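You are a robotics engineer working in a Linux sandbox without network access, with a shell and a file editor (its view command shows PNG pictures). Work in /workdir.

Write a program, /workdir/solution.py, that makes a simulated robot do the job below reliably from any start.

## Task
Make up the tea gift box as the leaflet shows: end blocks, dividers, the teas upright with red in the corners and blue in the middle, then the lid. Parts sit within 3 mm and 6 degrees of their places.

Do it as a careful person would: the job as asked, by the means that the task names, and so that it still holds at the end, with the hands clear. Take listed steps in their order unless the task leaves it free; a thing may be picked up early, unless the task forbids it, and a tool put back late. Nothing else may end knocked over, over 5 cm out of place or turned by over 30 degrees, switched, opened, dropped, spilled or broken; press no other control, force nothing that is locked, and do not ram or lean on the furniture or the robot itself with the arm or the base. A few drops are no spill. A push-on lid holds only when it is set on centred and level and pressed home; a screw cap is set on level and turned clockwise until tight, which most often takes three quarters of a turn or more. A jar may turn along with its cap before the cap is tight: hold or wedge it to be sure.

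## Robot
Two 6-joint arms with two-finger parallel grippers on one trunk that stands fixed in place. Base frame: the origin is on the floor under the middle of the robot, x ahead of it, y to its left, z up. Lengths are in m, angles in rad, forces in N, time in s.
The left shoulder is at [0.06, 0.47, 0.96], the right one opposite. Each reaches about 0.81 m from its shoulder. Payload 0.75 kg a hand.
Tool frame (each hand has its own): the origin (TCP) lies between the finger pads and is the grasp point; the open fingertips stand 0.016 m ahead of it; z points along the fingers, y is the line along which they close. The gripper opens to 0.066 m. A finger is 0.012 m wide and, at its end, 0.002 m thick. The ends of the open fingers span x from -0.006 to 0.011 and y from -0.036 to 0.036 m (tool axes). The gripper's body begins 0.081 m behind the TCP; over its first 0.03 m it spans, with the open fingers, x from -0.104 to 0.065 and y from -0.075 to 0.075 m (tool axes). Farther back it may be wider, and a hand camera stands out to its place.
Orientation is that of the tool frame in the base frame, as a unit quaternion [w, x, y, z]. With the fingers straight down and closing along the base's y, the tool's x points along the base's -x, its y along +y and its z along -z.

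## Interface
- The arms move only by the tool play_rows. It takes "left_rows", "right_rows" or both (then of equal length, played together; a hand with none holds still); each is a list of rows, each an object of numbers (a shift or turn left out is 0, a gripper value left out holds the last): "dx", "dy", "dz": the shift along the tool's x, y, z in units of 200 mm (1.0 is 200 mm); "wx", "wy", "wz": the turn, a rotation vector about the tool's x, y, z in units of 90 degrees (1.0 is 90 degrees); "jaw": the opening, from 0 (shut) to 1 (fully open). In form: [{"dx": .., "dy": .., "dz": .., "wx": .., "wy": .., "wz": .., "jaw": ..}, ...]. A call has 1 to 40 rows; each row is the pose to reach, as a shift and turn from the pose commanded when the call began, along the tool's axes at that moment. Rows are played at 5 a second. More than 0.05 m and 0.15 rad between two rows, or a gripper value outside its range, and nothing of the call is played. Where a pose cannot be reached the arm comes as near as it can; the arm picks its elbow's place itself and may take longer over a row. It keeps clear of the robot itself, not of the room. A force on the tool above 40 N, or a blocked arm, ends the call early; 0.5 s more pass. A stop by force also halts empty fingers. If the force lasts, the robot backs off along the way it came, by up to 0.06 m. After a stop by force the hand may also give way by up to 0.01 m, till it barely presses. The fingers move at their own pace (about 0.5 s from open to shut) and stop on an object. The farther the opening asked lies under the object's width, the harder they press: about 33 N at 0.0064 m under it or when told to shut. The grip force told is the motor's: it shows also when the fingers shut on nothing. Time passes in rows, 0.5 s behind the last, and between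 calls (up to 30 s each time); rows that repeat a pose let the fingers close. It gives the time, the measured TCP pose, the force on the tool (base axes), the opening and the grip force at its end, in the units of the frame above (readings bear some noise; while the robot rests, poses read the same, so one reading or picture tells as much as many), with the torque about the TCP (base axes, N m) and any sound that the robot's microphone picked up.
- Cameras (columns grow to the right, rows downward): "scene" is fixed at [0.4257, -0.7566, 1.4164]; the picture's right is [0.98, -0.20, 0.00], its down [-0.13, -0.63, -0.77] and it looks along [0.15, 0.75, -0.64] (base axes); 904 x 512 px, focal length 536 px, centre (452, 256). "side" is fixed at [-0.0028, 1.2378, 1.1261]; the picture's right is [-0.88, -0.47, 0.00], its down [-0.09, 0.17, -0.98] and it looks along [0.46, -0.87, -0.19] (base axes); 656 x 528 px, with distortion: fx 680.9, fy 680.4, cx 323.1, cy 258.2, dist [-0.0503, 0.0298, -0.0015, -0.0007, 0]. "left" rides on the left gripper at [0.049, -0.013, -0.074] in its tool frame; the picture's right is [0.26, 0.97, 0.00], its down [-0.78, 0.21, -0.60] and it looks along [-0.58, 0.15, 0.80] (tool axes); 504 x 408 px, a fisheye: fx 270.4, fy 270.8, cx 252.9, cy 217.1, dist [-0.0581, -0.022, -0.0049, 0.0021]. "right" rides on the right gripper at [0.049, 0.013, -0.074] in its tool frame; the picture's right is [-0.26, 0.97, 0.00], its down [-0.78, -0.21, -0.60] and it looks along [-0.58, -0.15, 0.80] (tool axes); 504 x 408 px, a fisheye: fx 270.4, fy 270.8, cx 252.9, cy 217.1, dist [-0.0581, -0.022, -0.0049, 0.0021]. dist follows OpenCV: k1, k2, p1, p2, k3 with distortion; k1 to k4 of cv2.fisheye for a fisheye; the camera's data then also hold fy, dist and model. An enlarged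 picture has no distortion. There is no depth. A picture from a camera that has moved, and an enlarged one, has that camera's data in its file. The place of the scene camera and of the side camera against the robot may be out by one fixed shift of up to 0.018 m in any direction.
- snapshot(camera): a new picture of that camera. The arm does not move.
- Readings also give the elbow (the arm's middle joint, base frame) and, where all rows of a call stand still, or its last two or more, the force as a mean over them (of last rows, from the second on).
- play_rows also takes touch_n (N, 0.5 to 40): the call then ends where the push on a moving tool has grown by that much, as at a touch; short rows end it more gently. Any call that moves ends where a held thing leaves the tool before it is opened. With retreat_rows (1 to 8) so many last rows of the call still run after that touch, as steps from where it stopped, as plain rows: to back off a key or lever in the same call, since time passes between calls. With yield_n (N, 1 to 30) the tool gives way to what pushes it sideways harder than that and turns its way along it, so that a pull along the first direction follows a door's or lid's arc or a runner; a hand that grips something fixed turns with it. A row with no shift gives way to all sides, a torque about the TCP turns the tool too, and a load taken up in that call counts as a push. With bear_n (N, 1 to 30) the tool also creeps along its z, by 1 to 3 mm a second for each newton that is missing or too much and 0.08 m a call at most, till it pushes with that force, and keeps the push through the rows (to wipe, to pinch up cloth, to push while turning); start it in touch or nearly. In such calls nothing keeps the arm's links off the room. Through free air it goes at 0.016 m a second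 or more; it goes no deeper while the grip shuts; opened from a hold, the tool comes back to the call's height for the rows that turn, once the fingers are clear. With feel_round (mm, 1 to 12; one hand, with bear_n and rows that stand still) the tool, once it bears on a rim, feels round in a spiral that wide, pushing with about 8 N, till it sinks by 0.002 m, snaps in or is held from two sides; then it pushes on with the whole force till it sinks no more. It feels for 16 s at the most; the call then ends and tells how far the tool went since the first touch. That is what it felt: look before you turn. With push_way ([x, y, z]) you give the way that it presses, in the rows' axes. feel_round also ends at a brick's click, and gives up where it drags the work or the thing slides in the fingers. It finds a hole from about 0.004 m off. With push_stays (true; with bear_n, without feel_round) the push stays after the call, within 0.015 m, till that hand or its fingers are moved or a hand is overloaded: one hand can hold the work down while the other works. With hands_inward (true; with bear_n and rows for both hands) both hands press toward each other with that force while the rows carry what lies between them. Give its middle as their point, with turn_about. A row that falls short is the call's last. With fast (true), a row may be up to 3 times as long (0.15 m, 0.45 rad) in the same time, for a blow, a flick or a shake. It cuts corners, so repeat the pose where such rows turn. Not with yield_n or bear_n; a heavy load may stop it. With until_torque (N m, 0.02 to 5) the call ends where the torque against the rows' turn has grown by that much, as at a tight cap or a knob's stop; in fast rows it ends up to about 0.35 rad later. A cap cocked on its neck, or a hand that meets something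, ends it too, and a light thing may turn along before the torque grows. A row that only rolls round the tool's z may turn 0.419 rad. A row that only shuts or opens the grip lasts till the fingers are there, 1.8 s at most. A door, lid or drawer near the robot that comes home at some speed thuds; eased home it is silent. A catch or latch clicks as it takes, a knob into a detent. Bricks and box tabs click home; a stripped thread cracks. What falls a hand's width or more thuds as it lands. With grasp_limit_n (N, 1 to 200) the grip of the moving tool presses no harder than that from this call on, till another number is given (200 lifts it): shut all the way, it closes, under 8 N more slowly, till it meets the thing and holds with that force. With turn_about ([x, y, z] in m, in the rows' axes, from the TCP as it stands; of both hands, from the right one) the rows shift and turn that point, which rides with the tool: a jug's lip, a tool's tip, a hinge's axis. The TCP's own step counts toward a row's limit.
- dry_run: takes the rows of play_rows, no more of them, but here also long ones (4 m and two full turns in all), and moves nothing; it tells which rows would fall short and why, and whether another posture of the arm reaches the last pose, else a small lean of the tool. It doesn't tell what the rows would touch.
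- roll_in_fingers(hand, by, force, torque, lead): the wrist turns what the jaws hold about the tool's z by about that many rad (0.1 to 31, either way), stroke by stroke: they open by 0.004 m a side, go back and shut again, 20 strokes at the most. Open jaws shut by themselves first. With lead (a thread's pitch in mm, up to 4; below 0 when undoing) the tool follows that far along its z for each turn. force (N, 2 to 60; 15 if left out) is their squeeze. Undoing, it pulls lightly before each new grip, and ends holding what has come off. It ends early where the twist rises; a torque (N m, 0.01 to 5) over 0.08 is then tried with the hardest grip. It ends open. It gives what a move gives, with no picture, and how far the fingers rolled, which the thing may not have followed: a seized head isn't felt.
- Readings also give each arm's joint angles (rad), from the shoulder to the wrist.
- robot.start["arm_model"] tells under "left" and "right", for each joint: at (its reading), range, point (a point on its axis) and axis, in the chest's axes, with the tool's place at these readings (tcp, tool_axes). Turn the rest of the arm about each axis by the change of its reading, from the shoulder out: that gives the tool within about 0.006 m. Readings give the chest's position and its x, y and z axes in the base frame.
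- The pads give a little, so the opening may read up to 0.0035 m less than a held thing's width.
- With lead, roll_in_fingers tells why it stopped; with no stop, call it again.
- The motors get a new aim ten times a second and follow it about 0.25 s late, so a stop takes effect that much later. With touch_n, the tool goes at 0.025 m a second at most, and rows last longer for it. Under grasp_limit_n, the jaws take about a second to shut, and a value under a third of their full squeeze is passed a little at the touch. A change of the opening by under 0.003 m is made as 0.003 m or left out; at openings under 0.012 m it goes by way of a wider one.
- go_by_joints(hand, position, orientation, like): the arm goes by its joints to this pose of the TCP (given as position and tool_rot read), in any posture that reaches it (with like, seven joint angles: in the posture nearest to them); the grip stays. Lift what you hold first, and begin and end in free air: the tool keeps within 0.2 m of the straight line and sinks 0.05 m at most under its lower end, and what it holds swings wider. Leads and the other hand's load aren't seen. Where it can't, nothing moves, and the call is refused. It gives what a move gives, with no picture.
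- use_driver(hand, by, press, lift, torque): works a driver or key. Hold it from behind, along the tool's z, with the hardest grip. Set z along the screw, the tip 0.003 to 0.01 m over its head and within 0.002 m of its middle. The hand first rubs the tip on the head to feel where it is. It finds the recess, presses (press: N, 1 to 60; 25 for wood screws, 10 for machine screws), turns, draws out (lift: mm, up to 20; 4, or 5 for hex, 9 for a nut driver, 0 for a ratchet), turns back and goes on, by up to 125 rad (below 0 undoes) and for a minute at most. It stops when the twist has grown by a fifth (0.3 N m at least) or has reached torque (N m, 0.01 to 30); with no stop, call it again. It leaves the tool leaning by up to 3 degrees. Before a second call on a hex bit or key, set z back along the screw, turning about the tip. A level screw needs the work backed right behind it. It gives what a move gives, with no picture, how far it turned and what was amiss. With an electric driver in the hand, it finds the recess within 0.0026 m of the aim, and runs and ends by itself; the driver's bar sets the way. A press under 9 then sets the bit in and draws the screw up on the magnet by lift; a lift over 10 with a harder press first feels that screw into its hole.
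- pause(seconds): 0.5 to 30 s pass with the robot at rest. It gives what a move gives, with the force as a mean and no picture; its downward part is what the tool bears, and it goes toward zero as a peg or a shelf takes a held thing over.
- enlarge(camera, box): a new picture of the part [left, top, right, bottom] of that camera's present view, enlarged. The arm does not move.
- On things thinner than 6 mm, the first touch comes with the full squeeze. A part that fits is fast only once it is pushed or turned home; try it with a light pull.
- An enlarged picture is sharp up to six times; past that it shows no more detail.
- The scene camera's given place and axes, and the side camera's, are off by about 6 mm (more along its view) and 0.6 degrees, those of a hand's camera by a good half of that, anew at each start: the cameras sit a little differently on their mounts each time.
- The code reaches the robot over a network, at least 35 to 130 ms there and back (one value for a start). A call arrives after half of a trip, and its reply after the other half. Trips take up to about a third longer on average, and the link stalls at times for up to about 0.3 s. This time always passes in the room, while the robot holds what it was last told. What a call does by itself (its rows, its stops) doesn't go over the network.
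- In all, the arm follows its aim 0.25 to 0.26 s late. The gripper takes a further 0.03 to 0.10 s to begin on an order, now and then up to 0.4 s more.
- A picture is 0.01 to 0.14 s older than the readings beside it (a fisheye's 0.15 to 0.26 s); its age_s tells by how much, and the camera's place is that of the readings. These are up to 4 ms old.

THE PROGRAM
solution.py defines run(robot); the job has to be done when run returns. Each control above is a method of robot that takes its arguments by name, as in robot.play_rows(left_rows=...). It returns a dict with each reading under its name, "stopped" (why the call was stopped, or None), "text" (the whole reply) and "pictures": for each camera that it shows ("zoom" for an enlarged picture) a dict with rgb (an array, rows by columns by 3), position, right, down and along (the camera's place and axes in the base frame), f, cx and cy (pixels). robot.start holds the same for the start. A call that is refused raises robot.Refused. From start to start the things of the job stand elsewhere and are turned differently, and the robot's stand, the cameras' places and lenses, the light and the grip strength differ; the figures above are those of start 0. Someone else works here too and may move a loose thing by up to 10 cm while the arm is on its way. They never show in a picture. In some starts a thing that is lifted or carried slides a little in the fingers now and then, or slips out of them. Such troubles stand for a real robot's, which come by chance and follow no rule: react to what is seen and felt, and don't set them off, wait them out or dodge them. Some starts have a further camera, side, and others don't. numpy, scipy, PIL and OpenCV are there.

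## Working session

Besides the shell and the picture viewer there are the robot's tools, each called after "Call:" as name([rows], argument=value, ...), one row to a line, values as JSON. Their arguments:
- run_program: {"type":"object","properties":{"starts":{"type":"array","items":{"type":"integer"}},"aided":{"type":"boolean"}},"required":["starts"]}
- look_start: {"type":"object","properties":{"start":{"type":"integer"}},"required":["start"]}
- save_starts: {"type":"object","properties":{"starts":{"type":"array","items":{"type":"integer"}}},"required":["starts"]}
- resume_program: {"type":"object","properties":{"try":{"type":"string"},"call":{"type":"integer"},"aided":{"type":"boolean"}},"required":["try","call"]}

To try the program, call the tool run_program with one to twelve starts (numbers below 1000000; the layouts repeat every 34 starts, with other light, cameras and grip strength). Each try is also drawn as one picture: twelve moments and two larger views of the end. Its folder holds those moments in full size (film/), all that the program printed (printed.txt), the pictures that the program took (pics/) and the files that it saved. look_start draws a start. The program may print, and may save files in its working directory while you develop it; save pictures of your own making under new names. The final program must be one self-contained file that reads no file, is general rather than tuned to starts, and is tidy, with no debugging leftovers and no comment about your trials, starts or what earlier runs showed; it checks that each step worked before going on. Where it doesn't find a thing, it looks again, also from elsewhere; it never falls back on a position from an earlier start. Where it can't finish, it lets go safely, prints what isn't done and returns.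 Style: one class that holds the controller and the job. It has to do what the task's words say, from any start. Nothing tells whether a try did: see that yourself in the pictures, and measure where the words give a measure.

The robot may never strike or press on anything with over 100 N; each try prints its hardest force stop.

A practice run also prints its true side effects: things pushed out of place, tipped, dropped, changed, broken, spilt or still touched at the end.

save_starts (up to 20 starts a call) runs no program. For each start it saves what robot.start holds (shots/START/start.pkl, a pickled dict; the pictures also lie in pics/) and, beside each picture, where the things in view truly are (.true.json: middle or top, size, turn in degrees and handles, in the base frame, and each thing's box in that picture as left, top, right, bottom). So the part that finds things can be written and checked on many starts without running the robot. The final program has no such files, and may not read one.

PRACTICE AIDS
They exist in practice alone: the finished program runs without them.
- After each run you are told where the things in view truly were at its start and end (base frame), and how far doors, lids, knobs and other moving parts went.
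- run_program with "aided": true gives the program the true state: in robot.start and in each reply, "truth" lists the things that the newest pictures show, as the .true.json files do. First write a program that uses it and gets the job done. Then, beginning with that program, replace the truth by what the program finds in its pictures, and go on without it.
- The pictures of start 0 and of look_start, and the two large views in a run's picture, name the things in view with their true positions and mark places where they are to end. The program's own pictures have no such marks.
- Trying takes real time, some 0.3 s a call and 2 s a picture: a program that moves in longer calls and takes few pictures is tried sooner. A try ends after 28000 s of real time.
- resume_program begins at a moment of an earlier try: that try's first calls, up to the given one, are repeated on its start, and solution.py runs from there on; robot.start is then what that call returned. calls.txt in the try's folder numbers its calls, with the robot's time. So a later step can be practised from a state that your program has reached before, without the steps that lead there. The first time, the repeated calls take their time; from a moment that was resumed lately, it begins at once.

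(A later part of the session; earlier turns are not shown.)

```bash
cd /workdir; ls; ls src; cat src/60_handle.py
```

```text
build.py
cfg.json
core.py
dev.py
ed.py
lg.sh
mont.py
old
ov.sh
pics
plot.py
runs
shots
solution.py
src
start0
t_a.py
t_b.py
t_bf.py
t_bias.py
t_bias2.py
t_big.py
t_blk.py
t_bud.py
t_c.py
t_calib.py
t_cam.py
t_cam2.py
t_cm.py
t_cmp.py
t_cmp2.py
t_cov.py
t_cover.py
t_det.py
t_dq.py
t_drag.py
t_drop.py
t_drop2.py
t_drop3.py
t_e.py
t_end.py
t_far.py
t_fin.py
t_fing.py
t_fing2.py
t_fing3.py
t_first.py
t_fit.py
t_fr.py
t_g.py
t_grid.py
t_h.py
t_h2.py
t_info.py
t_jaw.py
t_k.py
t_kick.py
t_l.py
t_l2.py
t_lay.py
t_lay2.py
t_lidleaf.py
t_lids.py
t_lie.py
t_mont.py
t_one.py
t_op.py
t_ov.py
t_piv.py
t_piv2.py
t_plan.py
t_plan2.py
t_raw.py
t_reach.py
t_rect.py
t_right.py
t_s.py
t_scan.py
t_scan2.py
t_seq.py
t_settle.py
t_sh.py
t_tea.py
t_tip.py
t_true.py
t_unused.py
t_views.py
t_w.py
t_x.py
tail.py
tail_dev.py
tail_exp.py
tail_survey.py
tail_trim.py
true039.txt
true040.txt
true041.txt
true042.txt
true047.txt
v
10_geom.py
15_arm.py
20_shapes.py
30_vision.py
35_grasps.py
40_model.py
45_look.py
50_move.py
55_plan.py
60_handle.py
70_job.py
80_run.py

    # ------------------------------------------------------------ handling the parts

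    def set_jaws(self, arm, opening, **options):
        if not self.send(arm, [arm.command], opening, **options):
            self.anchor(arm)

    def hover(self, arm, tool, opening=None, extra=0.0):
        """Clears the other arm away and travels to a pose straight over this one."""
        self.make_room(arm)
        points = self.outer_points(arm) if opening is None else hand_points(opening)
        self.travel(arm, lifted(tool, self.clear_height() + extra - apply(tool, points)[:, 2].min()), opening)

    def need(self, arm, thing, *others):
        """Looks at a thing that has to be in view; the box may also show by what stands in it."""
        for _ in range(2):
            seen = self.look(arm, thing, *others)
            if thing in seen or len({id(other) for other in seen if other.parent is thing}) > 2:
                return
        thing.lost |= thing.parent is None and self.setbacks > 0
        raise Setback(f'the {thing.kind} is not seen where it should be')

    @staticmethod
    def grips(arm, width):
        """Whether the shut fingers have something of this width between them."""
        return max(width - 5 * MM, 0.7 * MM) < arm.opening < 1.1 * width + 3 * MM

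    def close_on(self, arm, thing, grasp, opening, width, force):
        """Brings the fingers round a thing by sight and shuts them."""
        def sighted(*others):
            expected, form = self.where(thing), thing.form
            self.need(arm, thing, *others)
            distance, angle = gap(expected, self.where(thing))
            if distance > 25 * MM or angle > 15 * DEG or thing.form is not form:
                raise Setback(f'the {thing.kind} has moved')
            return self.where(thing) @ grasp

        self.hover(arm, self.where(thing) @ grasp, opening)
        self.glide(arm, lifted(sighted(*[thing.parent] * bool(thing.parent)), 21 * MM), learn=0.7)
        goal, tips = sighted(), PINCH[None, :3, 3]
        axes = rot_z(math.atan2(goal[1, 1], goal[0, 1]))
        if opening - width > 10 * MM:
            self.home_in(arm, lifted(goal, 20 * MM), tips, axes, np.array([3, 4, 6]) * MM)
            self.home_in(arm, goal, tips, axes, np.array([1.3, 2.5, 2.0]) * MM)
        else:
            self.home_in(arm, lifted(goal, 10 * MM), tips, axes, np.array([0.7, 1.0, 2.0]) * MM)
            self.play(arm, self.joints_for(arm, goal)[None], learn=0)
            if ((self.where(arm.hand) - goal) @ PINCH)[2, 3] > 2.8 * MM:
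                raise Setback(f'the fingers find no room beside the {thing.kind}')
        self.set_jaws(arm, 0.0, grasp_limit_n=force)
        if not self.grips(arm, width):
            self.set_jaws(arm, opening)
            raise Setback(f'the fingers did not shut on the {thing.kind}')

    def take_hold(self, move, grip):
        """Grips a part. In a leaning grasp it may stay upright or turn square to the fingers."""
        arm, thing = move.arm, move.thing
        move.width = np.ptp(corners_of(thing.form) @ move.held[:3, 1]) if thing.form.upright else grip.width
        self.close_on(arm, thing, move.grasp, grip.opening, move.width, grip.force)
        off = untwist(inv(PINCH) @ inv(self.where(arm.hand)) @ self.where(thing) @ move.grasp @ PINCH)
        kept = (1, 0, 1, 0, 1, len(thing.form.drums) > 0)
        sigmas = (1.5, 0.25, 0.25, 0.6, 0.5, 0.35) if grip.width < 5 * MM else (1.2, 1.2, 1.1, 1.2, 1.2, 0.7)
        square, upright = (PINCH @ twist(off * kept) @ inv(tool @ PINCH) for tool in (move.held, move.grasp))
        doubt = untwist(inv(square) @ upright) / 2
        self.put(thing, arm.hand, square @ twist(doubt), sigmas)
        self.cov[thing.at, thing.at] += np.outer(doubt, doubt)
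        self.move, move.tries = move, 0

    def lay_on_bench(self, thing, T, doubt):
        if thing.form.upright and T[2, 0] > 0.7:
            thing.form, T = thing.form.upright, T @ thing.form.tipped
            thing.sides_known = thing.form is not SHAPES['block']
        self.put(thing, None, flat(T[0, 3], T[1, 3], yaw_of(T)), (doubt, doubt, 0, 0, 0, doubt))

    def set_down(self, arm, thing, target):
        self.hover(arm, target @ inv(thing.pose))
        self.look(arm, thing, extra=3)
        self.glide(arm, lifted(target, 12 * MM) @ inv(thing.pose), learn=0.7)
        self.look(arm, thing)
        self.glide(arm, lifted(target, -0.5 * MM) @ inv(thing.pose), step=6 * MM, learn=0)
        self.set_jaws(arm, grip_of(thing).opening)
        self.lay_on_bench(thing, self.where(thing), 4)
        self.move = None
        self.lift(arm, 25 * MM)
        self.need(arm, thing)

    def handy_spot(self, arm, thing, grasp):
        """The free spot at which the arm holds a part best in this grasp."""
        spots = self.free_spots(thing)
        costs = self.hold_costs((spots @ grasp)[None])[self.arms.index(arm), 0]
        return spots[np.argmin(costs + self.crowding(spots @ grasp, grip_of(thing).opening, [thing]))]

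    def true_up(self, arm, thing):
        """Presses a divider that has pivoted in the fingers onto the bench, which turns it back."""
        grasp = pose(self.move.held[:3, :3], (inv(thing.pose) @ PINCH)[:3, 3]) @ inv(PINCH)
        tool = self.handy_spot(arm, thing, grasp) @ grasp
        self.hover(arm, tool)
        self.glide(arm, lifted(tool, -1 * MM), step=4 * MM, learn=0)
        self.put(thing, arm.hand, inv(grasp), (2, 0.25, 1.5, 0.6, 1.5, 0.35))
        self.rise(arm)
        self.need(arm, thing)

    def drag(self, site):
        """Pinches a wall of the box and draws it over the bench."""
        sweeps = self.sweeps([site])
        costs = self.drag_costs(sweeps)[0] + self.brush_costs(sweeps[0])
        side, pinch = np.unravel_index(costs.argmin(), costs.shape)
        arm, box = self.arms[side], self.box
        if costs.min() >= UNREACHABLE:
            raise Setback('the box is out of reach')
        self.close_on(arm, box, WALL_PINCHES[pinch], WALL_OPENING, 3 * MM, 14)
        start, held = box.pose, inv(box.pose) @ self.where(arm.hand)
        distance, angle = gap(start, site)
        count = int(max(distance / (14 * MM), angle / 0.08)) + 4
        eased = (1 - np.cos(np.linspace(0, math.pi, count + 1)[1:])) / 2
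        try:
            tools = np.array([between(start, site, t) @ held for t in eased])
            self.play(arm, self.joints_for(arm, lifted(tools, 1 * MM)), learn=0)
        finally:
            self.lay_on_bench(box, self.where(arm.hand) @ inv(held), 6)
            self.set_jaws(arm, WALL_OPENING)
        self.rise(arm)
        self.need(arm, box)

    def seat_of(self, kind, target):
        """Where the parts that are in the box leave room for the next one, in the box's frame."""
        if kind in DIVIDERS:
            a, b = (apply(thing.pose, (0, 0, 18 * MM))[:2] for thing in self.guides(kind))
            return flat(*(a + b) / 2, wrap(math.atan2(a[1] - b[1], a[0] - b[0]), math.pi / 2)) @ target
        if kind in TEAS:
            middle = np.abs(target[:2, 3]) < PITCH / 2
            return shift(*np.where(middle, self.drift, self.drift / 2 + 0.7 * MM * np.sign(target[:2, 3]))) @ target
        return target

    def guides(self, kind):
        return {'long': self.filled[:2], 'cross': self.filled[2:4]}.get(kind, [])

    def over(self, thing, seat, height):
        """The tool pose at which a held part is over a seat in the box, with its foot at this height."""
        return self.where(self.box) @ lifted(seat, height - seat[2, 3]) @ inv(thing.pose)

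    def in_box(self, thing):
        return inv(self.where(self.box)) @ self.where(thing)

    def watch(self, arm, thing):
        """Looks at a held part, and at the box and the parts that guide it."""
        self.need(arm, thing, self.box, *self.guides(thing.kind))

    def has_reached(self, thing, seat, height, margin):
        """Whether no corner of a held part's foot is more than a margin over where it was to go."""
        feet = corners_of(thing.form)[::2]
        wanted = apply(lifted(seat, height - seat[2, 3]), feet)
        return (apply(self.in_box(thing), feet) - wanted)[:, 2].max() < margin

    def pass_gate(self, arm, thing, gate, mouth):
        """Lines a held part up by sight just over a gap and feels its way in; False if it is held up.

        A tea keeps away from the block beside it, whose foot kicks the dividers along if its top is pushed.
        """
        aside = self.box.pose[:2, 0] * -0.04 * mouth(gate)[0, 3] * (thing.kind in TEAS)
        self.glide(arm, shift(*aside / 2) @ self.over(thing, mouth(gate), gate.level + (8 if gate.sway else 12) * MM))
        self.watch(arm, thing)
        goal, feet = self.over(thing, mouth(gate), gate.level + 3.5 * MM), corners_of(thing.form)[::2]
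        self.home_in(arm, goal, apply(thing.pose, feet), (goal @ thing.pose)[:3, :3], gate.play, aside)
        t = np.linspace(0, 1, 41)[1:] if gate.sway else np.ones(1)
        heights = gate.level + np.interp(t, (0, 1), (2.5 * MM, -PROBE_DEPTH))
        path = self.joints_for(arm, np.array([self.over(thing, mouth(gate), height) for height in heights]))
        path[:, 5] += gate.sway * np.sin(8 * math.pi * t)
        self.play(arm, path, learn=0)
        for other in (thing, *self.guides(thing.kind)):
            self.loosen(other, 0.5)
        self.loosen(self.box, 0.25)
        self.watch(arm, thing)
        return self.has_reached(thing, mouth(gate), gate.level - PROBE_DEPTH, 3.0 * MM)

    def pass_gates(self, arm, thing, target):
        """Takes a held part through its gates, trying round about; gives the seat that it found, or None.

        A divider's end that is held up pivots in the fingers, so the other end leads next.
        """
        def mouth(gate):
            return shift(*nudge) @ self.seat_of(thing.kind, target) @ gate.offsets[end]

        gates, outward = GATES[thing.kind], np.where(target[:2, 3] < -MM, -1, 1)
        level, misses = 0, [0] * len(gates)
        while level < len(gates):
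            if sum(misses) == len(PROBES):
                return None
            gate = gates[level]
            nudge = PROBES[misses[level]] * gate.search * outward * (0.7, 1.0, 1.4)[self.move.tries % 3]
            if level == 0:
                nudge[0] -= 0.04 * target[0, 3] * (thing.kind in TEAS)
                end = int(inv(thing.pose)[0, 2] - self.move.held[0, 2] > 0.11)
            if self.pass_gate(arm, thing, gate, mouth):
                level += 1
                continue
            misses[level] += 1
            if level and not self.has_reached(thing, mouth(gates[0]), gates[0].level - PROBE_DEPTH, 2.5 * MM):
                level = 0
        return shift(*nudge / 2) @ self.seat_of(thing.kind, target)

    def sink(self, arm, thing, seat, height):
        """Lowers a part that has found its way in, once more where it is nearly there; False if it is held up."""
        start = self.in_box(thing)[2, 3]
        for level in np.linspace(start, height, int(abs(start - height) / (19 * MM)) + 2)[1:]:
            for nearly in (9 * MM, 0):
                self.glide(arm, self.over(thing, seat, level), step=4 * MM, learn=0)
                for other in (thing, *self.guides(thing.kind)):
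                    self.loosen(other, 0.2)
                self.watch(arm, thing)
                if self.has_reached(thing, seat, max(level, seat[2, 3]), 5 * MM):
                    break
                if not self.has_reached(thing, seat, max(level, seat[2, 3]), nearly):
                    return False
        return True

    def trim(self, arm, thing, target, height):
        """Shifts a part that is in its place to the very middle of its play; a divider takes the others along."""
        for content in np.array([0.8, 0.8, 0.9, 1.0, 1.2, 1.5, 1.9]) * MM:
            off = np.linalg.norm((self.in_box(thing) - target)[:2, 3])
            if off < content:
                return
            self.play(arm, self.joints_for(arm, self.over(thing, target, height))[None], learn=0.6)
            self.loosen(thing, 0.5 if off > 3.5 * MM else 0.2)
            self.loosen(self.box, 0.1)
            self.watch(arm, thing)

    def shove_box(self, target, x, y):
        """Takes the box to have been pushed along by a held part, along the axes of that part's place."""
        self.lay_on_bench(self.box, self.box.pose @ target @ shift(x, y) @ inv(target), 2.5)

    def fit_block(self, arm, thing, target):
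        """Turns a block that is between the box's sides square to them, and pushes it up to the end wall."""
        self.glide(arm, self.over(thing, self.in_box(thing), 27 * MM), learn=0)
        self.glide(arm, self.over(thing, target @ BLOCK_ENTRY, 25 * MM), learn=0)
        self.watch(arm, thing)
        self.glide(arm, self.over(thing, target @ shift(7 * MM), FLOOR + 6 * MM), step=8 * MM, learn=0.3)
        self.watch(arm, thing)
        self.glide(arm, self.over(thing, target @ shift(-6 * MM), FLOOR + 5 * MM), step=3 * MM, learn=0)
        self.shove_box(target, min((inv(target) @ self.in_box(thing))[0, 3], 0), 0)
        self.watch(arm, thing)
        return self.has_reached(thing, target, FLOOR, 10 * MM)

    def fit_lid(self, arm, lid, target):
        """Hooks one corner of the lid over the box's, draws the box along by it and lets the rest down."""
        def held(out, height, tip):
            seat = target @ pose(rot(np.array([-1.2, 1, 0]) * tip * DEG), np.array([out, out, 0]) * MM)
            return self.over(lid, seat, height * MM)

        self.glide(arm, held(0, 79, 2.5))
        self.watch(arm, lid)
        stages = np.array([(0, 70, 2.5), (0.5, 55, 2.5), (2.5, 42.5, 2.5), (-4, 42, 2.5), (-6, 33, 0)])
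        goal, feet = held(*stages[0]), apply(lid.pose, corners_of(lid.form)[::2])
        self.home_in(arm, goal, feet, (goal @ lid.pose)[:3, :3], np.array([1.0, 1.0, 2]) * MM)
        way = [held(*stage) for a, b in zip(stages, stages[1:]) for stage in np.linspace(a, b, 9)[1:]]
        self.play(arm, self.joints_for(arm, np.array(way)), learn=0)
        self.loosen(lid, 0.3)
        self.shove_box(target, -5 * MM, -5 * MM)
        self.watch(arm, lid)
        return self.has_reached(lid, target, 33 * MM, 8 * MM) and self.sink(arm, lid, target, target[2, 3] - 4 * MM)

    def work_in(self, arm, thing, target):
        """Takes a held part through its gates and down to its place; False if it is held up on the way."""
        kind, rest, slant = thing.kind, target[2, 3], np.eye(4)
        if kind == 'block':
            slant = min(BLOCK_SLANTS, key=lambda slant: self.strain(arm, self.over(thing, target @ slant, 0.06)))
        self.hover(arm, self.over(thing, target @ slant, 0.0))
        if kind == 'lid':
            return self.fit_lid(arm, thing, target)
        self.need(arm, self.box, thing)
        seat = self.pass_gates(arm, thing, target @ slant)
        if seat is None:
            return False
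        if kind == 'block':
            return self.fit_block(arm, thing, target)
        if kind in TEAS:
            seat = target
            rest += min(self.drop_height(self.over(thing, seat, rest)[None], thing)[0], 28 * MM)
        if not self.sink(arm, thing, seat, rest + 1 * MM):
            return False
        if kind != 'long':
            self.trim(arm, thing, target, rest + 1 * MM)
        return True

    def insert(self, arm, thing, index, target):
        """Puts a held part in its place in the box and lets it go."""
        if not self.work_in(arm, thing, target):
            raise Setback(f'the {thing.kind} does not go in')
        self.let_go(index, target, GRIPS[thing.kind].width + (7 if thing.kind in TEAS else 13) * MM)
        self.confirm(arm, index)

    def let_go(self, index, target, opening):
        arm, thing = self.move.arm, self.move.thing
        self.set_jaws(arm, opening)
        self.move = None
        self.count_in(thing, index, target)
        self.lift(arm, 25 * MM)

    def count_in(self, thing, index, near):
        """Takes a part to lie in a place, turned about as at another pose in the box."""
        self.filled[index], thing.form, thing.lost = thing, SHAPES[thing.kind], False
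        self.put(thing, self.box, turned_like(PLACES[index][1], near, thing.form.repeats), SEATED)

    def misfit(self, index):
        """How far aside a part is from its place, how high over it, and by what angle it is turned."""
        thing = self.filled[index]
        place = turned_like(PLACES[index][1], thing.pose, thing.form.repeats)
        angle = lean_of(thing.pose) if len(thing.form.drums) else gap(place, thing.pose)[1]
        return np.linalg.norm((thing.pose - place)[:2, 3]), (thing.pose - place)[2, 3], angle

    def confirm(self, arm, index):
        """Looks whether a part lies in its place; one that does not counts as spare again."""
        thing = self.filled[index]
        for tries in range(3):
            seen = thing in self.view_box(arm, 0.5 * tries)
            aside, high, angle = self.misfit(index)
            if seen and (tries == 2 or aside < 4.5 * MM and high < 5 * MM):
                break
            self.loosen(self.box, 1.5)
            for other, part in enumerate(self.filled):
                if part:
                    self.count_in(part, other, part.pose)
            if tries:
                self.put(thing, self.box, lifted(thing.pose, 5 * MM), (4, 4, 9, 4, 4, 4))
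        if not seen or high > 5 * MM or angle > 6 * DEG:
            self.filled[index], thing.lost = None, not seen
            raise Setback(f'the {thing.kind} does not lie in its place')

    def snug(self, index):
        """Pinches a block and the wall behind it together."""
        block, grip = self.filled[index], GRIPS['block']
        grasps = PLACES[index][1] @ shift(-2 * MM, 0, -20 * MM) @ grip.tools[grip.plain]
        tools = self.box.pose @ grasps
        costs = self.hold_costs(tools[None])[:, 0] + self.crowding(tools, 38 * MM, [block]) + grip.cost[grip.plain]
        costs[[arm not in self.free_arms() for arm in self.arms]] = UNREACHABLE
        side, best = np.unravel_index(costs.argmin(), costs.shape)
        if costs[side, best] < UNREACHABLE:
            arm = self.arms[side]
            self.close_on(arm, self.box, grasps[best], 38 * MM, 18.5 * MM, 10)
            self.set_jaws(arm, 34 * MM)
            self.put(block, self.box, PLACES[index][1], (0.7, 1.2, 0.4, 0.4, 0.4, 0.5))
            self.loosen(self.box, 1.0)
            self.view_box(arm)

    def centre(self, index):
        """Lifts a part that is in its place a little, by its very top, and sets it in the middle of its play."""
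        thing = self.filled[index]
        grip = TOP_GRIPS[thing.kind]
        tools = self.tools_at(thing.form, self.where(thing), grip.tools)
        room = self.clearance(carry_points(lifted(tools, -2.5 * MM), hand_points(grip.opening)), [thing])
        costs = self.hold_costs(tools, grip.weight) + grip.cost + 2 * (np.maximum(2 * MM - room, 0) / MM) ** 2
        if costs.min() >= UNREACHABLE:
            return
        side, turn, best = np.unravel_index(costs.argmin(), costs.shape)
        self.turn_frame(thing, symmetries(thing.form)[turn])
        arm, target = self.arms[side], turned_like(PLACES[index][1], thing.pose, thing.form.repeats)
        self.take_hold(Bag(arm=arm, thing=thing, grasp=grip.tools[best], held=grip.held[best]), grip)
        try:
            self.lift(arm, 5 * MM)
            self.watch(arm, thing)
            self.trim(arm, thing, target, FLOOR + 3 * MM)
        finally:
            self.let_go(index, target, grip.opening)

    def view_box(self, arm, turn=0.0):
        """Looks into the box from above."""
        tools = np.array([self.aim_at(arm, self.box.pose[:2, 3], 0.13, roll) for roll in (0, 0.8, -0.8, 1.6, -1.6)])
        turns = np.abs(self.joints_for(arm, tools)[:, 5] - arm.q[5] - turn)
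        self.travel(arm, tools[np.argmin(self.strain(arm, tools) + turns)], JAW_SPAN)
        return self.look(arm, self.box, *[thing for thing in self.filled if thing], extra=0)

    def rehearse(self, arm, tool):
        """Looks at the box from where the hand will be with the lid, which shows the arm's error just there."""
        parts = [thing for thing in self.filled if thing]
        self.hover(arm, self.where(self.box) @ tool, GRIPS['lid'].opening, 70 * MM)
        self.need(arm, self.box, *parts)
        self.glide(arm, lifted(self.where(self.box) @ tool, 30 * MM))
        self.loosen(self.box, 0.5)
        self.look(arm, self.box, *parts)

    def carry_out(self, move):
        if move.cost >= UNREACHABLE:
            raise Setback(f'no way is found to move the {move.thing.kind}')
        self.turn_frame(move.thing, move.turn)
        if move.thing.kind == 'lid' and move.place is not None:
            self.rehearse(move.arm, move.target @ move.grasp)
        self.take_hold(move, grip_of(move.thing))
        self.rise(move.arm)
        self.need(move.arm, move.thing)
        self.deliver()

    def deliver(self):
        """Takes the held part where it is to go. One that keeps failing is set aside, to be taken anew."""
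        move, arm, thing = self.move, self.move.arm, self.move.thing
        move.tries += 1
        if thing.kind in DIVIDERS and gap(inv(thing.pose), move.held)[1] > 11 * DEG:
            self.true_up(arm, thing)
        if move.tries > 2 and thing.kind not in DIVIDERS:
            self.set_down(arm, thing, self.handy_spot(arm, thing, inv(thing.pose)))
        elif move.place is None:
            self.set_down(arm, thing, move.target)
        else:
            self.insert(arm, thing, move.place, move.target)
```

```bash
cd /workdir; cat src/70_job.py; cat src/50_move.py
```

```text
    # ------------------------------------------------------------ the job

    def open_places(self):
        """The places of the present phase that are still to be filled."""
        empty = [index for index, thing in enumerate(self.filled) if thing is None]
        phase = next(phase for phase in PHASES if PLACES[empty[0]][0] in phase)
        return [index for index in empty if PLACES[index][0] in phase]

    def move_box(self, places):
        """Drags the box to where the arms reach these places well, clearing its way first."""
        for effort in (0.5, 1.5, 3):
            site = self.choose_site(places, effort * EXTRA_MOVE)
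            if site is None:
                return
            sweep = self.sweeps([site])
            for thing, blocked in zip(*self.in_the_way(sweep)):
                if blocked[0]:
                    self.carry_out(self.staging(thing, sweep=sweep[0]))
            self.drag(site)

    def nearest_arm(self, thing):
        return min(self.free_arms(), key=lambda arm: -arm.side * self.where(thing)[1, 3])

    def seek_in_box(self, thing):
        """Looks whether a part that is not found on the bench has dropped into a place of its kind."""
        places = [index for index in self.open_places() if PLACES[index][0] == thing.kind]
        if self.box.lost or self.bench is None or not places:
            raise Setback(f'a {thing.kind} is not found')
        was, arm = self.in_box(thing), self.nearest_arm(self.box)
        index = min(places, key=lambda index: gap(was, PLACES[index][1])[0])
        self.count_in(thing, index, was)
        self.make_room(arm)
        self.confirm(arm, index)

    def take_stock(self):
        """Finds whatever is not known, and learns which way round the blocks and the rack stand."""
        for thing in self.things:
            if thing.lost and self.bench is not None:
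                self.survey(self.nearest_arm(thing), [self.where(thing)[:2, 3]])
        for turn in range(3):
            for arm in self.arms:
                if arm.gains is None or any(thing.lost for thing in self.things):
                    aside = self.rng.uniform(-0.06, 0.06, 2) * (turn + self.setbacks > 0)
                    self.survey(arm, SURVEYS[arm.name] + aside)
        for thing in self.things:
            if thing.lost:
                self.seek_in_box(thing)
            if thing.parent is None and not thing.sides_known:
                self.inspect(thing)
        if self.bench is None:
            corners = np.vstack([apply(thing.pose, corners_of(thing.form)) for thing in self.on_bench()])
            self.bench = np.array([corners.min(0), corners.max(0)])[:, :2]
            self.split_rack()
            for radius in (0.35, 0.25):
                self.follow(self.eye, self.overview(self.box.pose[:3, 3], radius), [self.box], 8, self.things)

    def look_over(self):
        """Measures the parts from two sides before the lid hides them, and centres one that is near the limit."""
        arm = self.nearest_arm(self.box)
        self.make_room(arm)
        for thing in self.of_kind(*TEAS):
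            self.loosen(thing, 0.3)
        for turn in (3, -3):
            self.view_box(arm, turn)
        worst, index = max((self.misfit(index)[0] + MARGINS[kind], index) for index, (kind, _) in enumerate(PLACES)
                           if kind in MARGINS and self.centred.count(index) < 2)
        self.ready = worst < LIMIT or len(self.centred) > 4
        if not self.ready:
            self.centred.append(index)
            self.centre(index)

    def step(self):
        """Fills one more place, or brings a part nearer to it."""
        self.take_stock()
        places = self.open_places()
        for index, block in enumerate(self.filled[:2]):
            if block and places[0] in (2, 3):
                if apply(inv(PLACES[index][1]) @ block.pose, [(0, -0.068, 0), (0, 0.068, 0)])[:, 0].max() > 1.5 * MM:
                    self.snug(index)
        if self.move:
            return self.deliver()
        for thing in self.on_bench():
            if thing.form.upright:
                move = self.staging(thing)
                return self.carry_out(move if move.cost < UNREACHABLE else self.clearing(thing))
        if all(self.filled[:-1]) and not self.ready and self.setbacks < 3:
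            return self.look_over()
        if not any(thing.kind in TEAS for thing in self.filled if thing):
            if all(self.filled[:6]):
                middles = np.array([thing.pose[:2, 3] for thing in self.filled[2:6]])
                self.drift = np.clip([middles[2:, 0].mean(), middles[:2, 1].mean()], -MM, MM)
            self.move_box(places)
        self.carry_out(self.next_move(places))

    def recover(self):
        """After a setback, a part that has left the fingers counts as lost."""
        if self.move:
            arm, thing = self.move.arm, self.move.thing
            self.settle()
            self.settle()
            if not self.grips(arm, self.move.width):
                self.lay_on_bench(thing, self.where(thing), 30)
                thing.lost, self.move = True, None
                self.set_jaws(arm, JAW_SPAN)

    def do_job(self):
        for arm in self.arms:
            self.anchor(arm)
        done = 0
        for _ in range(120):
            if all(self.filled) or self.setbacks > 8:
                break
            try:
                self.step()
            except self.troubles as trouble:
                print('Setback:', trouble)
                self.setbacks += 1
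                self.recover()
            if sum(map(bool, self.filled)) > done:
                done, self.setbacks = sum(map(bool, self.filled)), 0
        self.wind_up()

    def wind_up(self):
        """Sets down what is still held, takes the hands away and tells how the job stands."""
        for _ in range(3):
            try:
                if self.move:
                    arm, thing = self.move.arm, self.move.thing
                    self.set_down(arm, thing, self.handy_spot(arm, thing, inv(thing.pose)))
                for arm in self.arms:
                    self.park(arm)
                break
            except self.troubles:
                self.recover()
        amiss = [kind for index, (kind, _) in enumerate(PLACES)
                 if not self.filled[index] or self.misfit(index)[0] > LIMIT]
        print('Not done, not in its place: ' + ', '.join(amiss) if amiss else 'The gift box is made up.')

    # ------------------------------------------------------------ moving the arms

    def joints_for(self, arm, tools):
        """The joint readings at which the hand truly has these poses."""
        return arm_joints(inv(self.where(arm.base)) @ tools @ inv(arm.wrist.pose @ arm.hand.pose)) - arm.offsets

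    def strain(self, arm, tools, weight=1.0):
        """What it costs the arm to hold the hand at these poses.

        It is least exact when stretched, and a part of the joints' slack is used only as a last resort.
        """
        q = self.joints_for(arm, tools)
        awkward = (np.maximum(1.4 - q[..., 2], 0) / 0.5) ** 2 + (q[..., 3] / 0.9) ** 2 + (q[..., 5] / 2.7) ** 4
        slack = (np.maximum(JOINT_LOW - q, q - JOINT_HIGH) / JOINT_SLACK).max(-1)
        return weight * awkward + np.where(slack > 0.6, UNREACHABLE, (slack > 0) * (15 + 12 * slack))

    def take_reply(self, reply):
        self.reply = reply
        for arm in self.arms:
            self.set_joints(arm, self.read_pose(arm))
            arm.opening = reply[arm.name + '_opening']

    def send(self, arm, aims, opening, **options):
        """Plays rows that lead through these commanded poses; False if the call was stopped."""
        poses = [arm.command]
        for aim in aims:
            last, (distance, angle) = poses[-1], gap(poses[-1], aim)
            count = int(max(distance / 0.046, angle / 0.14)) + 1
            poses += [between(last, aim, (k + 1) / count) for k in range(count)]
        jaw = {} if opening is None else {'jaw': min(max(opening / JAW_SPAN, 0.0), 1.0)}
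        for first in range(1, len(poses), 40):
            steps = [untwist(inv(arm.command) @ T) / np.repeat([0.2, math.pi / 2], 3) for T in poses[first:first + 40]]
            rows = [dict(zip(('dx', 'dy', 'dz', 'wx', 'wy', 'wz'), step.tolist()), **jaw) for step in steps]
            self.take_reply(self.robot.play_rows(**{arm.name + '_rows': rows}, **options))
            arm.command = poses[first + len(rows) - 1]
            if self.reply['stopped']:
                return False
        return True

    def send_joints(self, arm, aim):
        """Commands joint angles outright, which lands more exactly than rows; False if it was stopped."""
        goal = arm_pose(aim)[0]
        T = arm.shoulder @ goal
        x, y, z, w = Rotation.from_matrix(T[:3, :3]).as_quat().tolist()
        try:
            reply = self.robot.go_by_joints(hand=arm.name, position=T[:3, 3].tolist(), orientation=[w, x, y, z])
        except self.robot.Refused:
            return self.send(arm, [goal], None)
        arm.command = goal
        self.take_reply(reply)
        return not reply['stopped']

    def anchor(self, arm):
        """Where the commanded pose is not known, as after a stop, the arm is told to stay where it is."""
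        arm.command = arm_pose(arm.q)[0]
        self.send_joints(arm, np.maximum(arm.q - (usual_lag(arm.q) + arm.lag).mean(0), JOINT_LOW - JOINT_SLACK))

    def play(self, arm, path, learn=0.35, opening=None):
        """Moves through joint readings. Each joint is aimed past by what it lags on its way up or down.

        The lags are learnt from moves through free air.
        """
        if ((path < JOINT_LOW - JOINT_SLACK) | (path > JOINT_HIGH + JOINT_SLACK)).any():
            raise Setback(f'a pose is beyond the {arm.name} arm')
        stuck, aims, arm.parked = arm.q, [], False
        for q in path:
            moves = np.abs(q - stuck) > 2.5e-3
            arm.rising, stuck = np.where(moves, q > stuck, arm.rising), np.where(moves, q, stuck)
            aims.append(q - np.where(arm.rising, *(usual_lag(q) + arm.lag)))
        if len(aims) == 1 and opening is None:
            arrived = self.send_joints(arm, aims[0])
        else:
            arrived = self.send(arm, [arm_pose(q)[0] for q in aims], opening)
        if not arrived:
            why = self.reply['stopped']
            self.anchor(arm)
            raise Setback(why)
        miss = np.clip(arm.q - path[-1], -0.012, 0.012) * np.where([arm.rising, ~arm.rising], 1, 0.2)
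        arm.lag = np.clip(arm.lag + learn * miss, -0.014, 0.014)

    def line(self, arm, goal, step=25 * MM):
        """The joint readings on the straight way to a tool pose."""
        start = self.where(arm.hand)
        distance, angle = gap(start, goal)
        count = int(max(distance / step, angle / 0.12)) + 1
        return self.joints_for(arm, np.array([between(start, goal, (k + 1) / count) for k in range(count)]))

    def glide(self, arm, goal, step=25 * MM, learn=0.35):
        self.play(arm, self.line(arm, goal, step), learn)

    def lift(self, arm, height):
        """Lifts the hand as straight as its joints allow."""
        path = self.line(arm, lifted(self.where(arm.hand), height))
        self.play(arm, np.clip(path, JOINT_LOW - JOINT_SLACK, JOINT_HIGH + JOINT_SLACK))

    def home_in(self, arm, goal, points, axes, tolerance, aside=(0, 0)):
        """Comes down to a tool pose, again and again, until these points of the tool are within tolerance.

        Joints that always come the same way lag the same, so each try makes up for the last one's miss.
        The tries begin a little higher, and aside by this much.
        """
        end = self.joints_for(arm, goal)
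        run = self.joints_for(arm, shift(*aside, 9 * MM) @ goal) - end
        run = np.copysign(np.maximum(np.abs(run), 8e-3), run)
        for count in range(5):
            off = (apply(self.where(arm.hand), points) - apply(goal, points)) @ axes
            if (np.abs(off) < tolerance * (1 + 0.12 * count)).all():
                return
            if count or off[:, 2].min() < 6 * MM:
                self.play(arm, (end + run)[None])
            self.play(arm, end[None], learn=0.6)

    def outer_points(self, arm):
        """Points around the hand and its load, in the tool's frame."""
        loads = [apply(thing.pose, corners_of(thing.form)) for thing in self.things if thing.parent is arm.hand]
        return np.vstack([hand_points(arm.opening)] + loads)

    def clear_height(self):
        """The height from which on the hand and its load pass over the parts."""
        return CLEAR * (2 if any(thing.form is ON_END for thing in self.on_bench()) else 1)

    def headroom(self, arm, points, q):
        """By how much these points of the hand pass over the parts, the robot's stand and the leaflet."""
        points = apply(self.where(arm.base) @ arm_pose(q + arm.offsets)[0] @ arm.wrist.pose, points)
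        room = points[:, 2] - self.clear_height() - 45 * MM * (points[:, 0] < STAND_FRONT)
        if not self.leaflet.lost:
            room = np.minimum(room, distance_to(self.leaflet.form, self.leaflet.pose, points) - 28 * MM)
        return room.min()

    def rise(self, arm):
        """Lifts the hand straight up until all of it and of its load is over the parts."""
        under = self.clear_height() - apply(self.where(arm.hand), self.outer_points(arm))[:, 2].min()
        if under > 8 * MM:
            self.lift(arm, under)

    def travel(self, arm, goal, opening=None):
        """Goes to a raised tool pose by the joints, lifting the shoulder wherever the way is not clear."""
        self.rise(arm)
        end, points = self.joints_for(arm, goal), self.outer_points(arm)
        least = min(0, *(self.headroom(arm, points, q) for q in (arm.q, end)))
        path = np.linspace(arm.q, end, int(np.abs(end - arm.q).max() / 0.1) + 3)[1:]
        for q in path[:-1]:
            while q[1] > JOINT_LOW[1] and self.headroom(arm, points, q) < least:
                q[1] -= 0.01
        path = np.vstack([np.clip(path, JOINT_LOW - JOINT_SLACK, JOINT_HIGH + JOINT_SLACK), end])
        self.play(arm, path, 0.2, opening)

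    def park(self, arm):
        if not arm.parked:
            self.travel(arm, shift(0.3, 0.62 * arm.side, 0.27) @ pointing(0.5 * arm.side))
            arm.parked = True

    def make_room(self, arm):
        for other in self.arms:
            if other is not arm:
                self.park(other)

    def free_arms(self):
        return [arm for arm in self.arms if self.move is None or arm is not self.move.arm]
```

```bash
cd /workdir; cat lg.sh; W=220 ./lg.sh 047_start176 330 560
```

```text
#!/bin/bash
# lg.sh RUN from to [m]: compact log between two call numbers
awk -v a=$2 -v b=$3 '{n=substr($1,2)+0} n>=a && n<=b' runs/$1/log.txt | ( [ "$4" = m ] && cat || grep -v " move " ) | sed -E 's/ t=[0-9]+ +/ /; s/\([0-9.]+,[0-9.]+,[0-9]+\)//g; s/ +/ /g; s/\[ /[/g; s/([0-9]\.[0-9])[0-9]/\1/g; s/in hand/H/; s/seat/S/' | cut -c1-${W:-200}
#331 jaws l 0 -> 1.9 30.0
#334 look l cro rac cro | H [-0.8 0.1 0.8 0.3 0.0 -0.0] S [20.5 181.1 75.4 1.1 -2.7 -97.7]
#338 eye E: | H [-0.8 0.1 0.8 0.3 0.0 -0.0] S [0.6 -1.2 74. 0.0 0.1 0.1]
#338 look l box cro lon blo | H [-0.8 0.1 0.8 0.2 0.1 -0.0] S [3.6 -0.8 73.8 0.2 -0.1 0.4]
#342 eye E: | H [-0.8 0.1 0.8 0.2 0.1 -0.0] S [-0.1 1.5 44.3 0.0 0.2 0.1]
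#342 look l cro box lon lon blo blo | H [-0.8 0.1 0.8 0.2 0.2 -0.0] S [0.5 1.2 44.4 -0.2 0.0 -0.8]
#348 eye E: | H [-0.8 0.1 0.8 0.2 0.2 -0.0] S [-0.2 0.0 29.0 0.2 0.1 -0.1]
#348 look l cro box** lon lon blo blo | H [-0.4 0.1 1.8 0.1 1.7 -0.1] S [1.0 0.0 30.1 0.1 -1.5 -0. ]
#348 GATE cross 40 ok calls 10
#352 eye E: | H [-0.4 0.1 1.8 0.1 1.7 -0.1] S [-0.5 -0.4 29.7 0.0 0.5 0.1]
#352 look l cro box?** lon lon blo blo | H [-0.3 0.1 1.8 0.1 1.7 -0.1] S [-0. -0.4 29.6 -0.0 0.5 -0.0]
#357 eye E: | H [-0.3 0.1 1.8 0.1 1.7 -0.1] S [-0.0 0.0 11.4 -0.0 0.2 0.0]
#357 look l cro box? lon lon blo | H [-0.3 0.2 2.0 0.2 1.5 -0.1] S [0.3 -0.0 11.7 0.0 0.4 -0.2]
#357 GATE cross 22 ok calls 9
#361 eye E: | H [-0.3 0.2 2.0 0.2 1.5 -0.1] S [0.5 -1.6 3.1 -0.2 -0.2 -0.1]
#361 look l cro box? lon lon blo | H [-0.2 0.1 1.9 0.3 3.2 -0.0] S [1.0 -0.4 3. -0.2 -1.9 -0.3]
#361 SINK cross 5 ok
#361 TRIM cross 0 [-0.4 0.1] [-0.4 0.1 3. ]
#362 jaws l 16 -> 16.0 0.1
#368 eye E: 
#368 look l box blo blo lon lon cro 
#368 VIEW blo [0.3 1.2 1.1 0.1 0. -0.2] | blo [-0.3 -0.4 0.7 -0.2 0. 0.1] | lon [0.8 -0.4 0.7 0.1 -0.2 -0.4] | lon [-0.4 -0.6 0.6 0. -0. -0.6] | cro [0.5 1.5 0.6 2.5 -0.5 1.3]
#368 DONE cross [0.4 1.4 0.5 2.5 -0.4 1.3]
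#368 STEP 5
#368 MOVE cross left place 5 cost 4.5 tilt 21 [0.3 0.2]
#371 look l cro rac blo box 
#374 look l cro rac blo 
#378 jaws l 0 -> 1.9 30.2
#381 look l cro rac box? | H [-1.8 0.0 1.1 0.4 0.5 -0.0] S [-41.7 238.0 75.6 -0.6 -0.6 -98.1]
#385 eye E: | H [-1.8 0.0 1.1 0.4 0.5 -0.0] S [-1.2 -1.7 70.8 0.0 0.2 -1.1]
#385 look l box cro lon blo | H [-2.3 0.2 0.8 0.3 3.8 -0.1] S [0.9 -1.6 70.7 0.0 -3.4 -1.7]
#389 eye E: | H [-2.3 0.2 0.8 0.3 3.8 -0.1] S [-1.9 -0.3 43.3 -0.0 0.9 0.3]
#389 look l cro box** lon lon blo cro | H [-2.4 0.3 0.7 0.3 3.8 -0.2 ] S [-1.6 0.0 42.3 0.0 0.9 0.1]
#399 eye E: | H [-2.4 0.3 0.7 0.3 3.8 -0.2 ] S [-0.0 -0.9 31.8 -0.0 0.0 -0.0]
#399 look l cro box? lon lon blo cro blo | H [-2.5 0.3 0.5 0.3 3.5 -0.2] S [-0.0 -0.3 31.5 0.1 0.0 -0.2]
#399 GATE cross 40 ok calls 14
#403 eye E: | H [-2.5 0.3 0.5 0.3 3.5 -0.2] S [-0.1 -0.2 30.5 -0.0 0.1 0.1]
#403 look l cro box? lon lon blo cro blo | H [-2.6 0.3 0.3 0.3 3.2 -0.3 ] S [-0.3 -0.3 30. -0.0 0.3 0.0]
#408 eye E: | H [-2.6 0.3 0.3 0.3 3.2 -0.3 ] S [0.1 0.0 12.9 0.0 0.1 -0.0]
#408 look l cro box? lon lon blo cro blo | H [-2.6 0.3 0.0 0.2 3.9 -0.3] S [-0.6 0.0 12.4 0.0 -0.5 -0.5 ]
#408 GATE cross 22 ok calls 9
#412 eye E: | H [-2.6 0.3 0.0 0.2 3.9 -0.3] S [-0.8 -3.0 5.3 -0.4 -0.0 0.1]
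#412 look l cro box? lon lon blo cro blo | H [-2.8 0.3 0.0 0.7 5.2 -0.2] S [-1.6 -0.4 5.2 0.0 -1.3 -0.4 ]
#416 eye E: | H [-2.8 0.3 0.0 0.7 5.2 -0.2] S [-0.8 -2.7 5.4 -0.4 -0.2 -0.6]
#416 look l cro box? lon lon blo cro blo | H [-2.9 0.3 0.2 1.0 6.7 -0.2] S [-1.4 -0.5 5.3 -0.0 -1.7 -0.4]
#416 SINK cross 5 BLOCKED
#416 SETBACK the cross does not go in
#418 STEP 5
#418 NOTE again 1
#423 eye E: | H [-2.9 0.3 0.2 1.0 6.7 -0.2] S [-0.5 -1.0 79.0 -0.3 -0.0 -2.1]
#423 look l box cro lon blo | H [-2.3 0.3 0.1 0.9 6.1 -0.2] S [-0.5 -0.9 79.0 -0.4 0.4 -2.5]
#427 eye E: | H [-2.3 0.3 0.1 0.9 6.1 -0.2] S [0.5 0.4 47.2 0.3 0.2 0.0]
#427 look l cro box lon lon blo cro | H [-2.3 0.3 0.1 0.7 6.4 -0.2] S [0.7 1.6 47.3 0.3 -0.0 1.1]
#434 eye E: | H [-2.3 0.3 0.1 0.7 6.4 -0.2] S [1.1 -0.7 30.3 -0.1 -0.1 -0.0]
#434 look l cro box? lon lon blo cro blo | H [-2.4 0.3 -0.1 0.3 6.6 -0.3] S [0.3 -0.0 29.7 -0.6 -0.4 0.0]
#434 GATE cross 40 ok calls 11
#438 eye E: | H [-2.4 0.3 -0.1 0.3 6.6 -0.3] S [-0.9 -0.2 28.8 0.2 0.3 0.0]
#438 look l cro box? lon lon blo cro blo | H [-2.5 0.3 -0.3 0.3 6.2 -0.3 ] S [-1.0 -0.4 28.3 0.3 0.6 0.2]
#443 eye E: | H [-2.5 0.3 -0.3 0.3 6.2 -0.3 ] S [0.3 0.1 9.9 -0.1 0.0 -0.0]
#443 look l cro box? lon lon blo cro blo | H [-2.3 0.4 0.1 0.2 6.7 -0.3 ] S [-0.1 0.1 10. -0. -0.4 -0.3]
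#443 GATE cross 22 ok calls 9
#447 eye E: | H [-2.3 0.4 0.1 0.2 6.7 -0.3 ] S [1.0 -4.2 6.0 -0.8 -0.4 0.0]
#447 look l cro box? lon lon blo cro blo | H [-2.2 0.3 0.3 0.7 7.4 -0.3] S [-0.2 -2.6 6.3 -0.2 -1.0 -0. ]
#451 eye E: | H [-2.2 0.3 0.3 0.7 7.4 -0.3] S [0.5 -4.5 6.3 -0.6 -0.5 -0.1]
#451 look l cro box? lon lon blo cro blo | H [-2.1 0.3 0.4 1.0 8.6 -0.3] S [0.0 -2.7 6.3 -0.3 -1.7 -0.1 ]
#451 SINK cross 5 BLOCKED
#451 SETBACK the cross does not go in
#453 STEP 5
#453 NOTE again 2
#458 eye E: | H [-2.1 0.3 0.4 1.0 8.6 -0.3] S [-1.5 -0.4 74.6 0.3 0.2 -0.4]
#458 look l box cro lon blo | H [-2.2 0.3 0.2 0.9 7.6 -0.3] S [-3.3 -0.0 74.3 0.2 1.1 -0.4]
#462 eye E: | H [-2.2 0.3 0.2 0.9 7.6 -0.3] S [1.0 -1.5 48.8 -0.3 0.1 -0.1]
#462 look l cro box lon lon blo cro | H [-2.2 0.3 0.1 0.8 7.5 -0.3 ] S [0.6 -0.2 48.6 -0.4 0.4 0.3]
#467 eye E: | H [-2.2 0.3 0.1 0.8 7.5 -0.3 ] S [-0.7 -0.6 28.5 0.0 0.2 -0.1]
#467 look l cro box? lon lon blo cro blo | H [-2.2 0.3 0.1 0.5 7.6 -0.2] S [0.4 -0.1 28.8 -0.1 0.0 3.7 ]
#467 GATE cross 40 ok calls 9
#471 eye E: | H [-2.2 0.3 0.1 0.5 7.6 -0.2] S [0.1 -0.3 30.6 -0.0 0.1 0.0]
#471 look l cro box** lon lon blo cro | H [-2.2 0.3 0.1 0.4 7.6 -0.2] S [0.3 -0.2 30.4 -0.1 0.1 -0.0]
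#476 eye E: | H [-2.2 0.3 0.1 0.4 7.6 -0.2] S [2.0 -0.6 20.0 -0.2 -0.2 -0.0]
#476 look l cro box? lon* lon* blo cro blo | H [-2.4 0.3 0. 0.8 6.7 -0.4] S [-0.0 0.4 20.2 0.0 0.4 -0.9 ]
#476 GATE cross 22 BLOCKED calls 9
#480 eye E: | H [-2.4 0.3 0. 0.8 6.7 -0.4] S [-0.2 -0.5 25.5 0.5 0.4 0.1]
#480 look l cro box? lon lon blo cro blo | H [-2.5 0.2 -0.1 0.7 6.9 -0.4] S [0.3 -0.4 25.2 0.5 -0.0 -0.0]
#486 eye E: | H [-2.5 0.2 -0.1 0.7 6.9 -0.4] S [-1.2 -3.4 19.9 -0.1 0.0 -0.4]
#486 look l cro box? lon* lon blo cro blo | H [-2.5 0.2 -0.2 0.9 7.0 -0.4] S [0.3 -0.6 19.9 0. -0.0 -0.0]
#486 GATE cross 22 BLOCKED calls 10
#490 eye E: | H [-2.5 0.2 -0.2 0.9 7.0 -0.4] S [0.8 -0.8 27.4 0.3 0.0 0.0]
#490 look l cro box? lon lon blo cro blo | H [-2.5 0.2 -0.3 0.8 6.7 -0.4] S [0.9 -0.6 27.3 0.2 0.5 0.6]
#498 eye E: | H [-2.5 0.2 -0.3 0.8 6.7 -0.4] S [-1.1 -3.2 13.0 -0.3 0.1 -0.0]
#498 look l cro box? lon lon blo cro blo | H [-2.6 0.3 -0.4 0.4 7.0 -0.3] S [1.0 -1.2 12.9 -0.6 -0.2 0.8]
#498 GATE cross 22 ok calls 12
#502 eye E: | H [-2.6 0.3 -0.4 0.4 7.0 -0.3] S [3.5 -3.2 6.3 -0.7 -0.3 0.0]
#502 look l cro box? lon* lon blo cro blo | H [-2.6 0.2 -0.5 0.4 7.7 -0.3 ] S [1.0 -1.6 6. -0.6 -0.8 0.1]
#506 eye E: | H [-2.6 0.2 -0.5 0.4 7.7 -0.3 ] S [-0.0 -2.9 3.9 -0.3 -0.0 -0.0]
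#506 look l cro box? lon lon blo cro blo | H [-2.5 0.2 -0.4 0.5 9.2 -0.2] S [1.1 -1.5 4.1 -0.0 -1.6 1.8]
#506 SINK cross 5 BLOCKED
#506 SETBACK the cross does not go in
#508 STEP 5
#508 NOTE again 3
#509 SETBACK a pose is beyond the left arm
#511 STEP 5
#511 NOTE again 4
#512 SETBACK a pose is beyond the left arm
#514 STEP 5
#514 NOTE again 5
#515 SETBACK a pose is beyond the left arm
#517 STEP 5
#517 NOTE again 6
#518 SETBACK a pose is beyond the left arm
#520 STEP 5
#520 NOTE again 7
#521 SETBACK a pose is beyond the left arm
#523 STEP 5
#523 NOTE again 8
#525 SETBACK a pose is beyond the left arm
#531 look l cro lid!NO** rac!NO** | H [-2.8 0.3 0.0 0.7 12.8 -0.2] S [62.0 258.2 75.5 0.1 -2.4 66.5]
#532 STOPPED stopped in row 3 (left hand): the force on the tool passed its limit at 40 N (the readings are from after the stop); the commanded pose is now the measured one
#533 SETBACK stopped in row 3 (left hand): the force on the tool passed its limit at 40 N (the readings are from after the stop); the commanded pose is now the measured one
#539 look l cro blo?* box?** | H [-2.0 0.3 0.6 0.5 9.2 -0.2] S [63.8 212.7 78.4 0.9 3.2 -35.3]
#540 STOPPED stopped in row 3 (left hand): the force on the tool passed its limit at 40 N (the readings are from after the stop); the commanded pose is now the measured one
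#541 SETBACK stopped in row 3 (left hand): the force on the tool passed its limit at 40 N (the readings are from after the stop); the commanded pose is now the measured one
#547 look l cro box? | H [-0.8 0.2 0.8 0.4 5.6 -0.2] S [12.5 259.0 77.3 1.3 3.2 -42.2]
#548 STOPPED stopped in row 3 (left hand): the force on the tool passed its limit at 43 N (the readings are from after the stop); the commanded pose is now the measured one
#549 SETBACK stopped in row 3 (left hand): the force on the tool passed its limit at 43 N (the readings are from after the stop); the commanded pose is now the measured one
```

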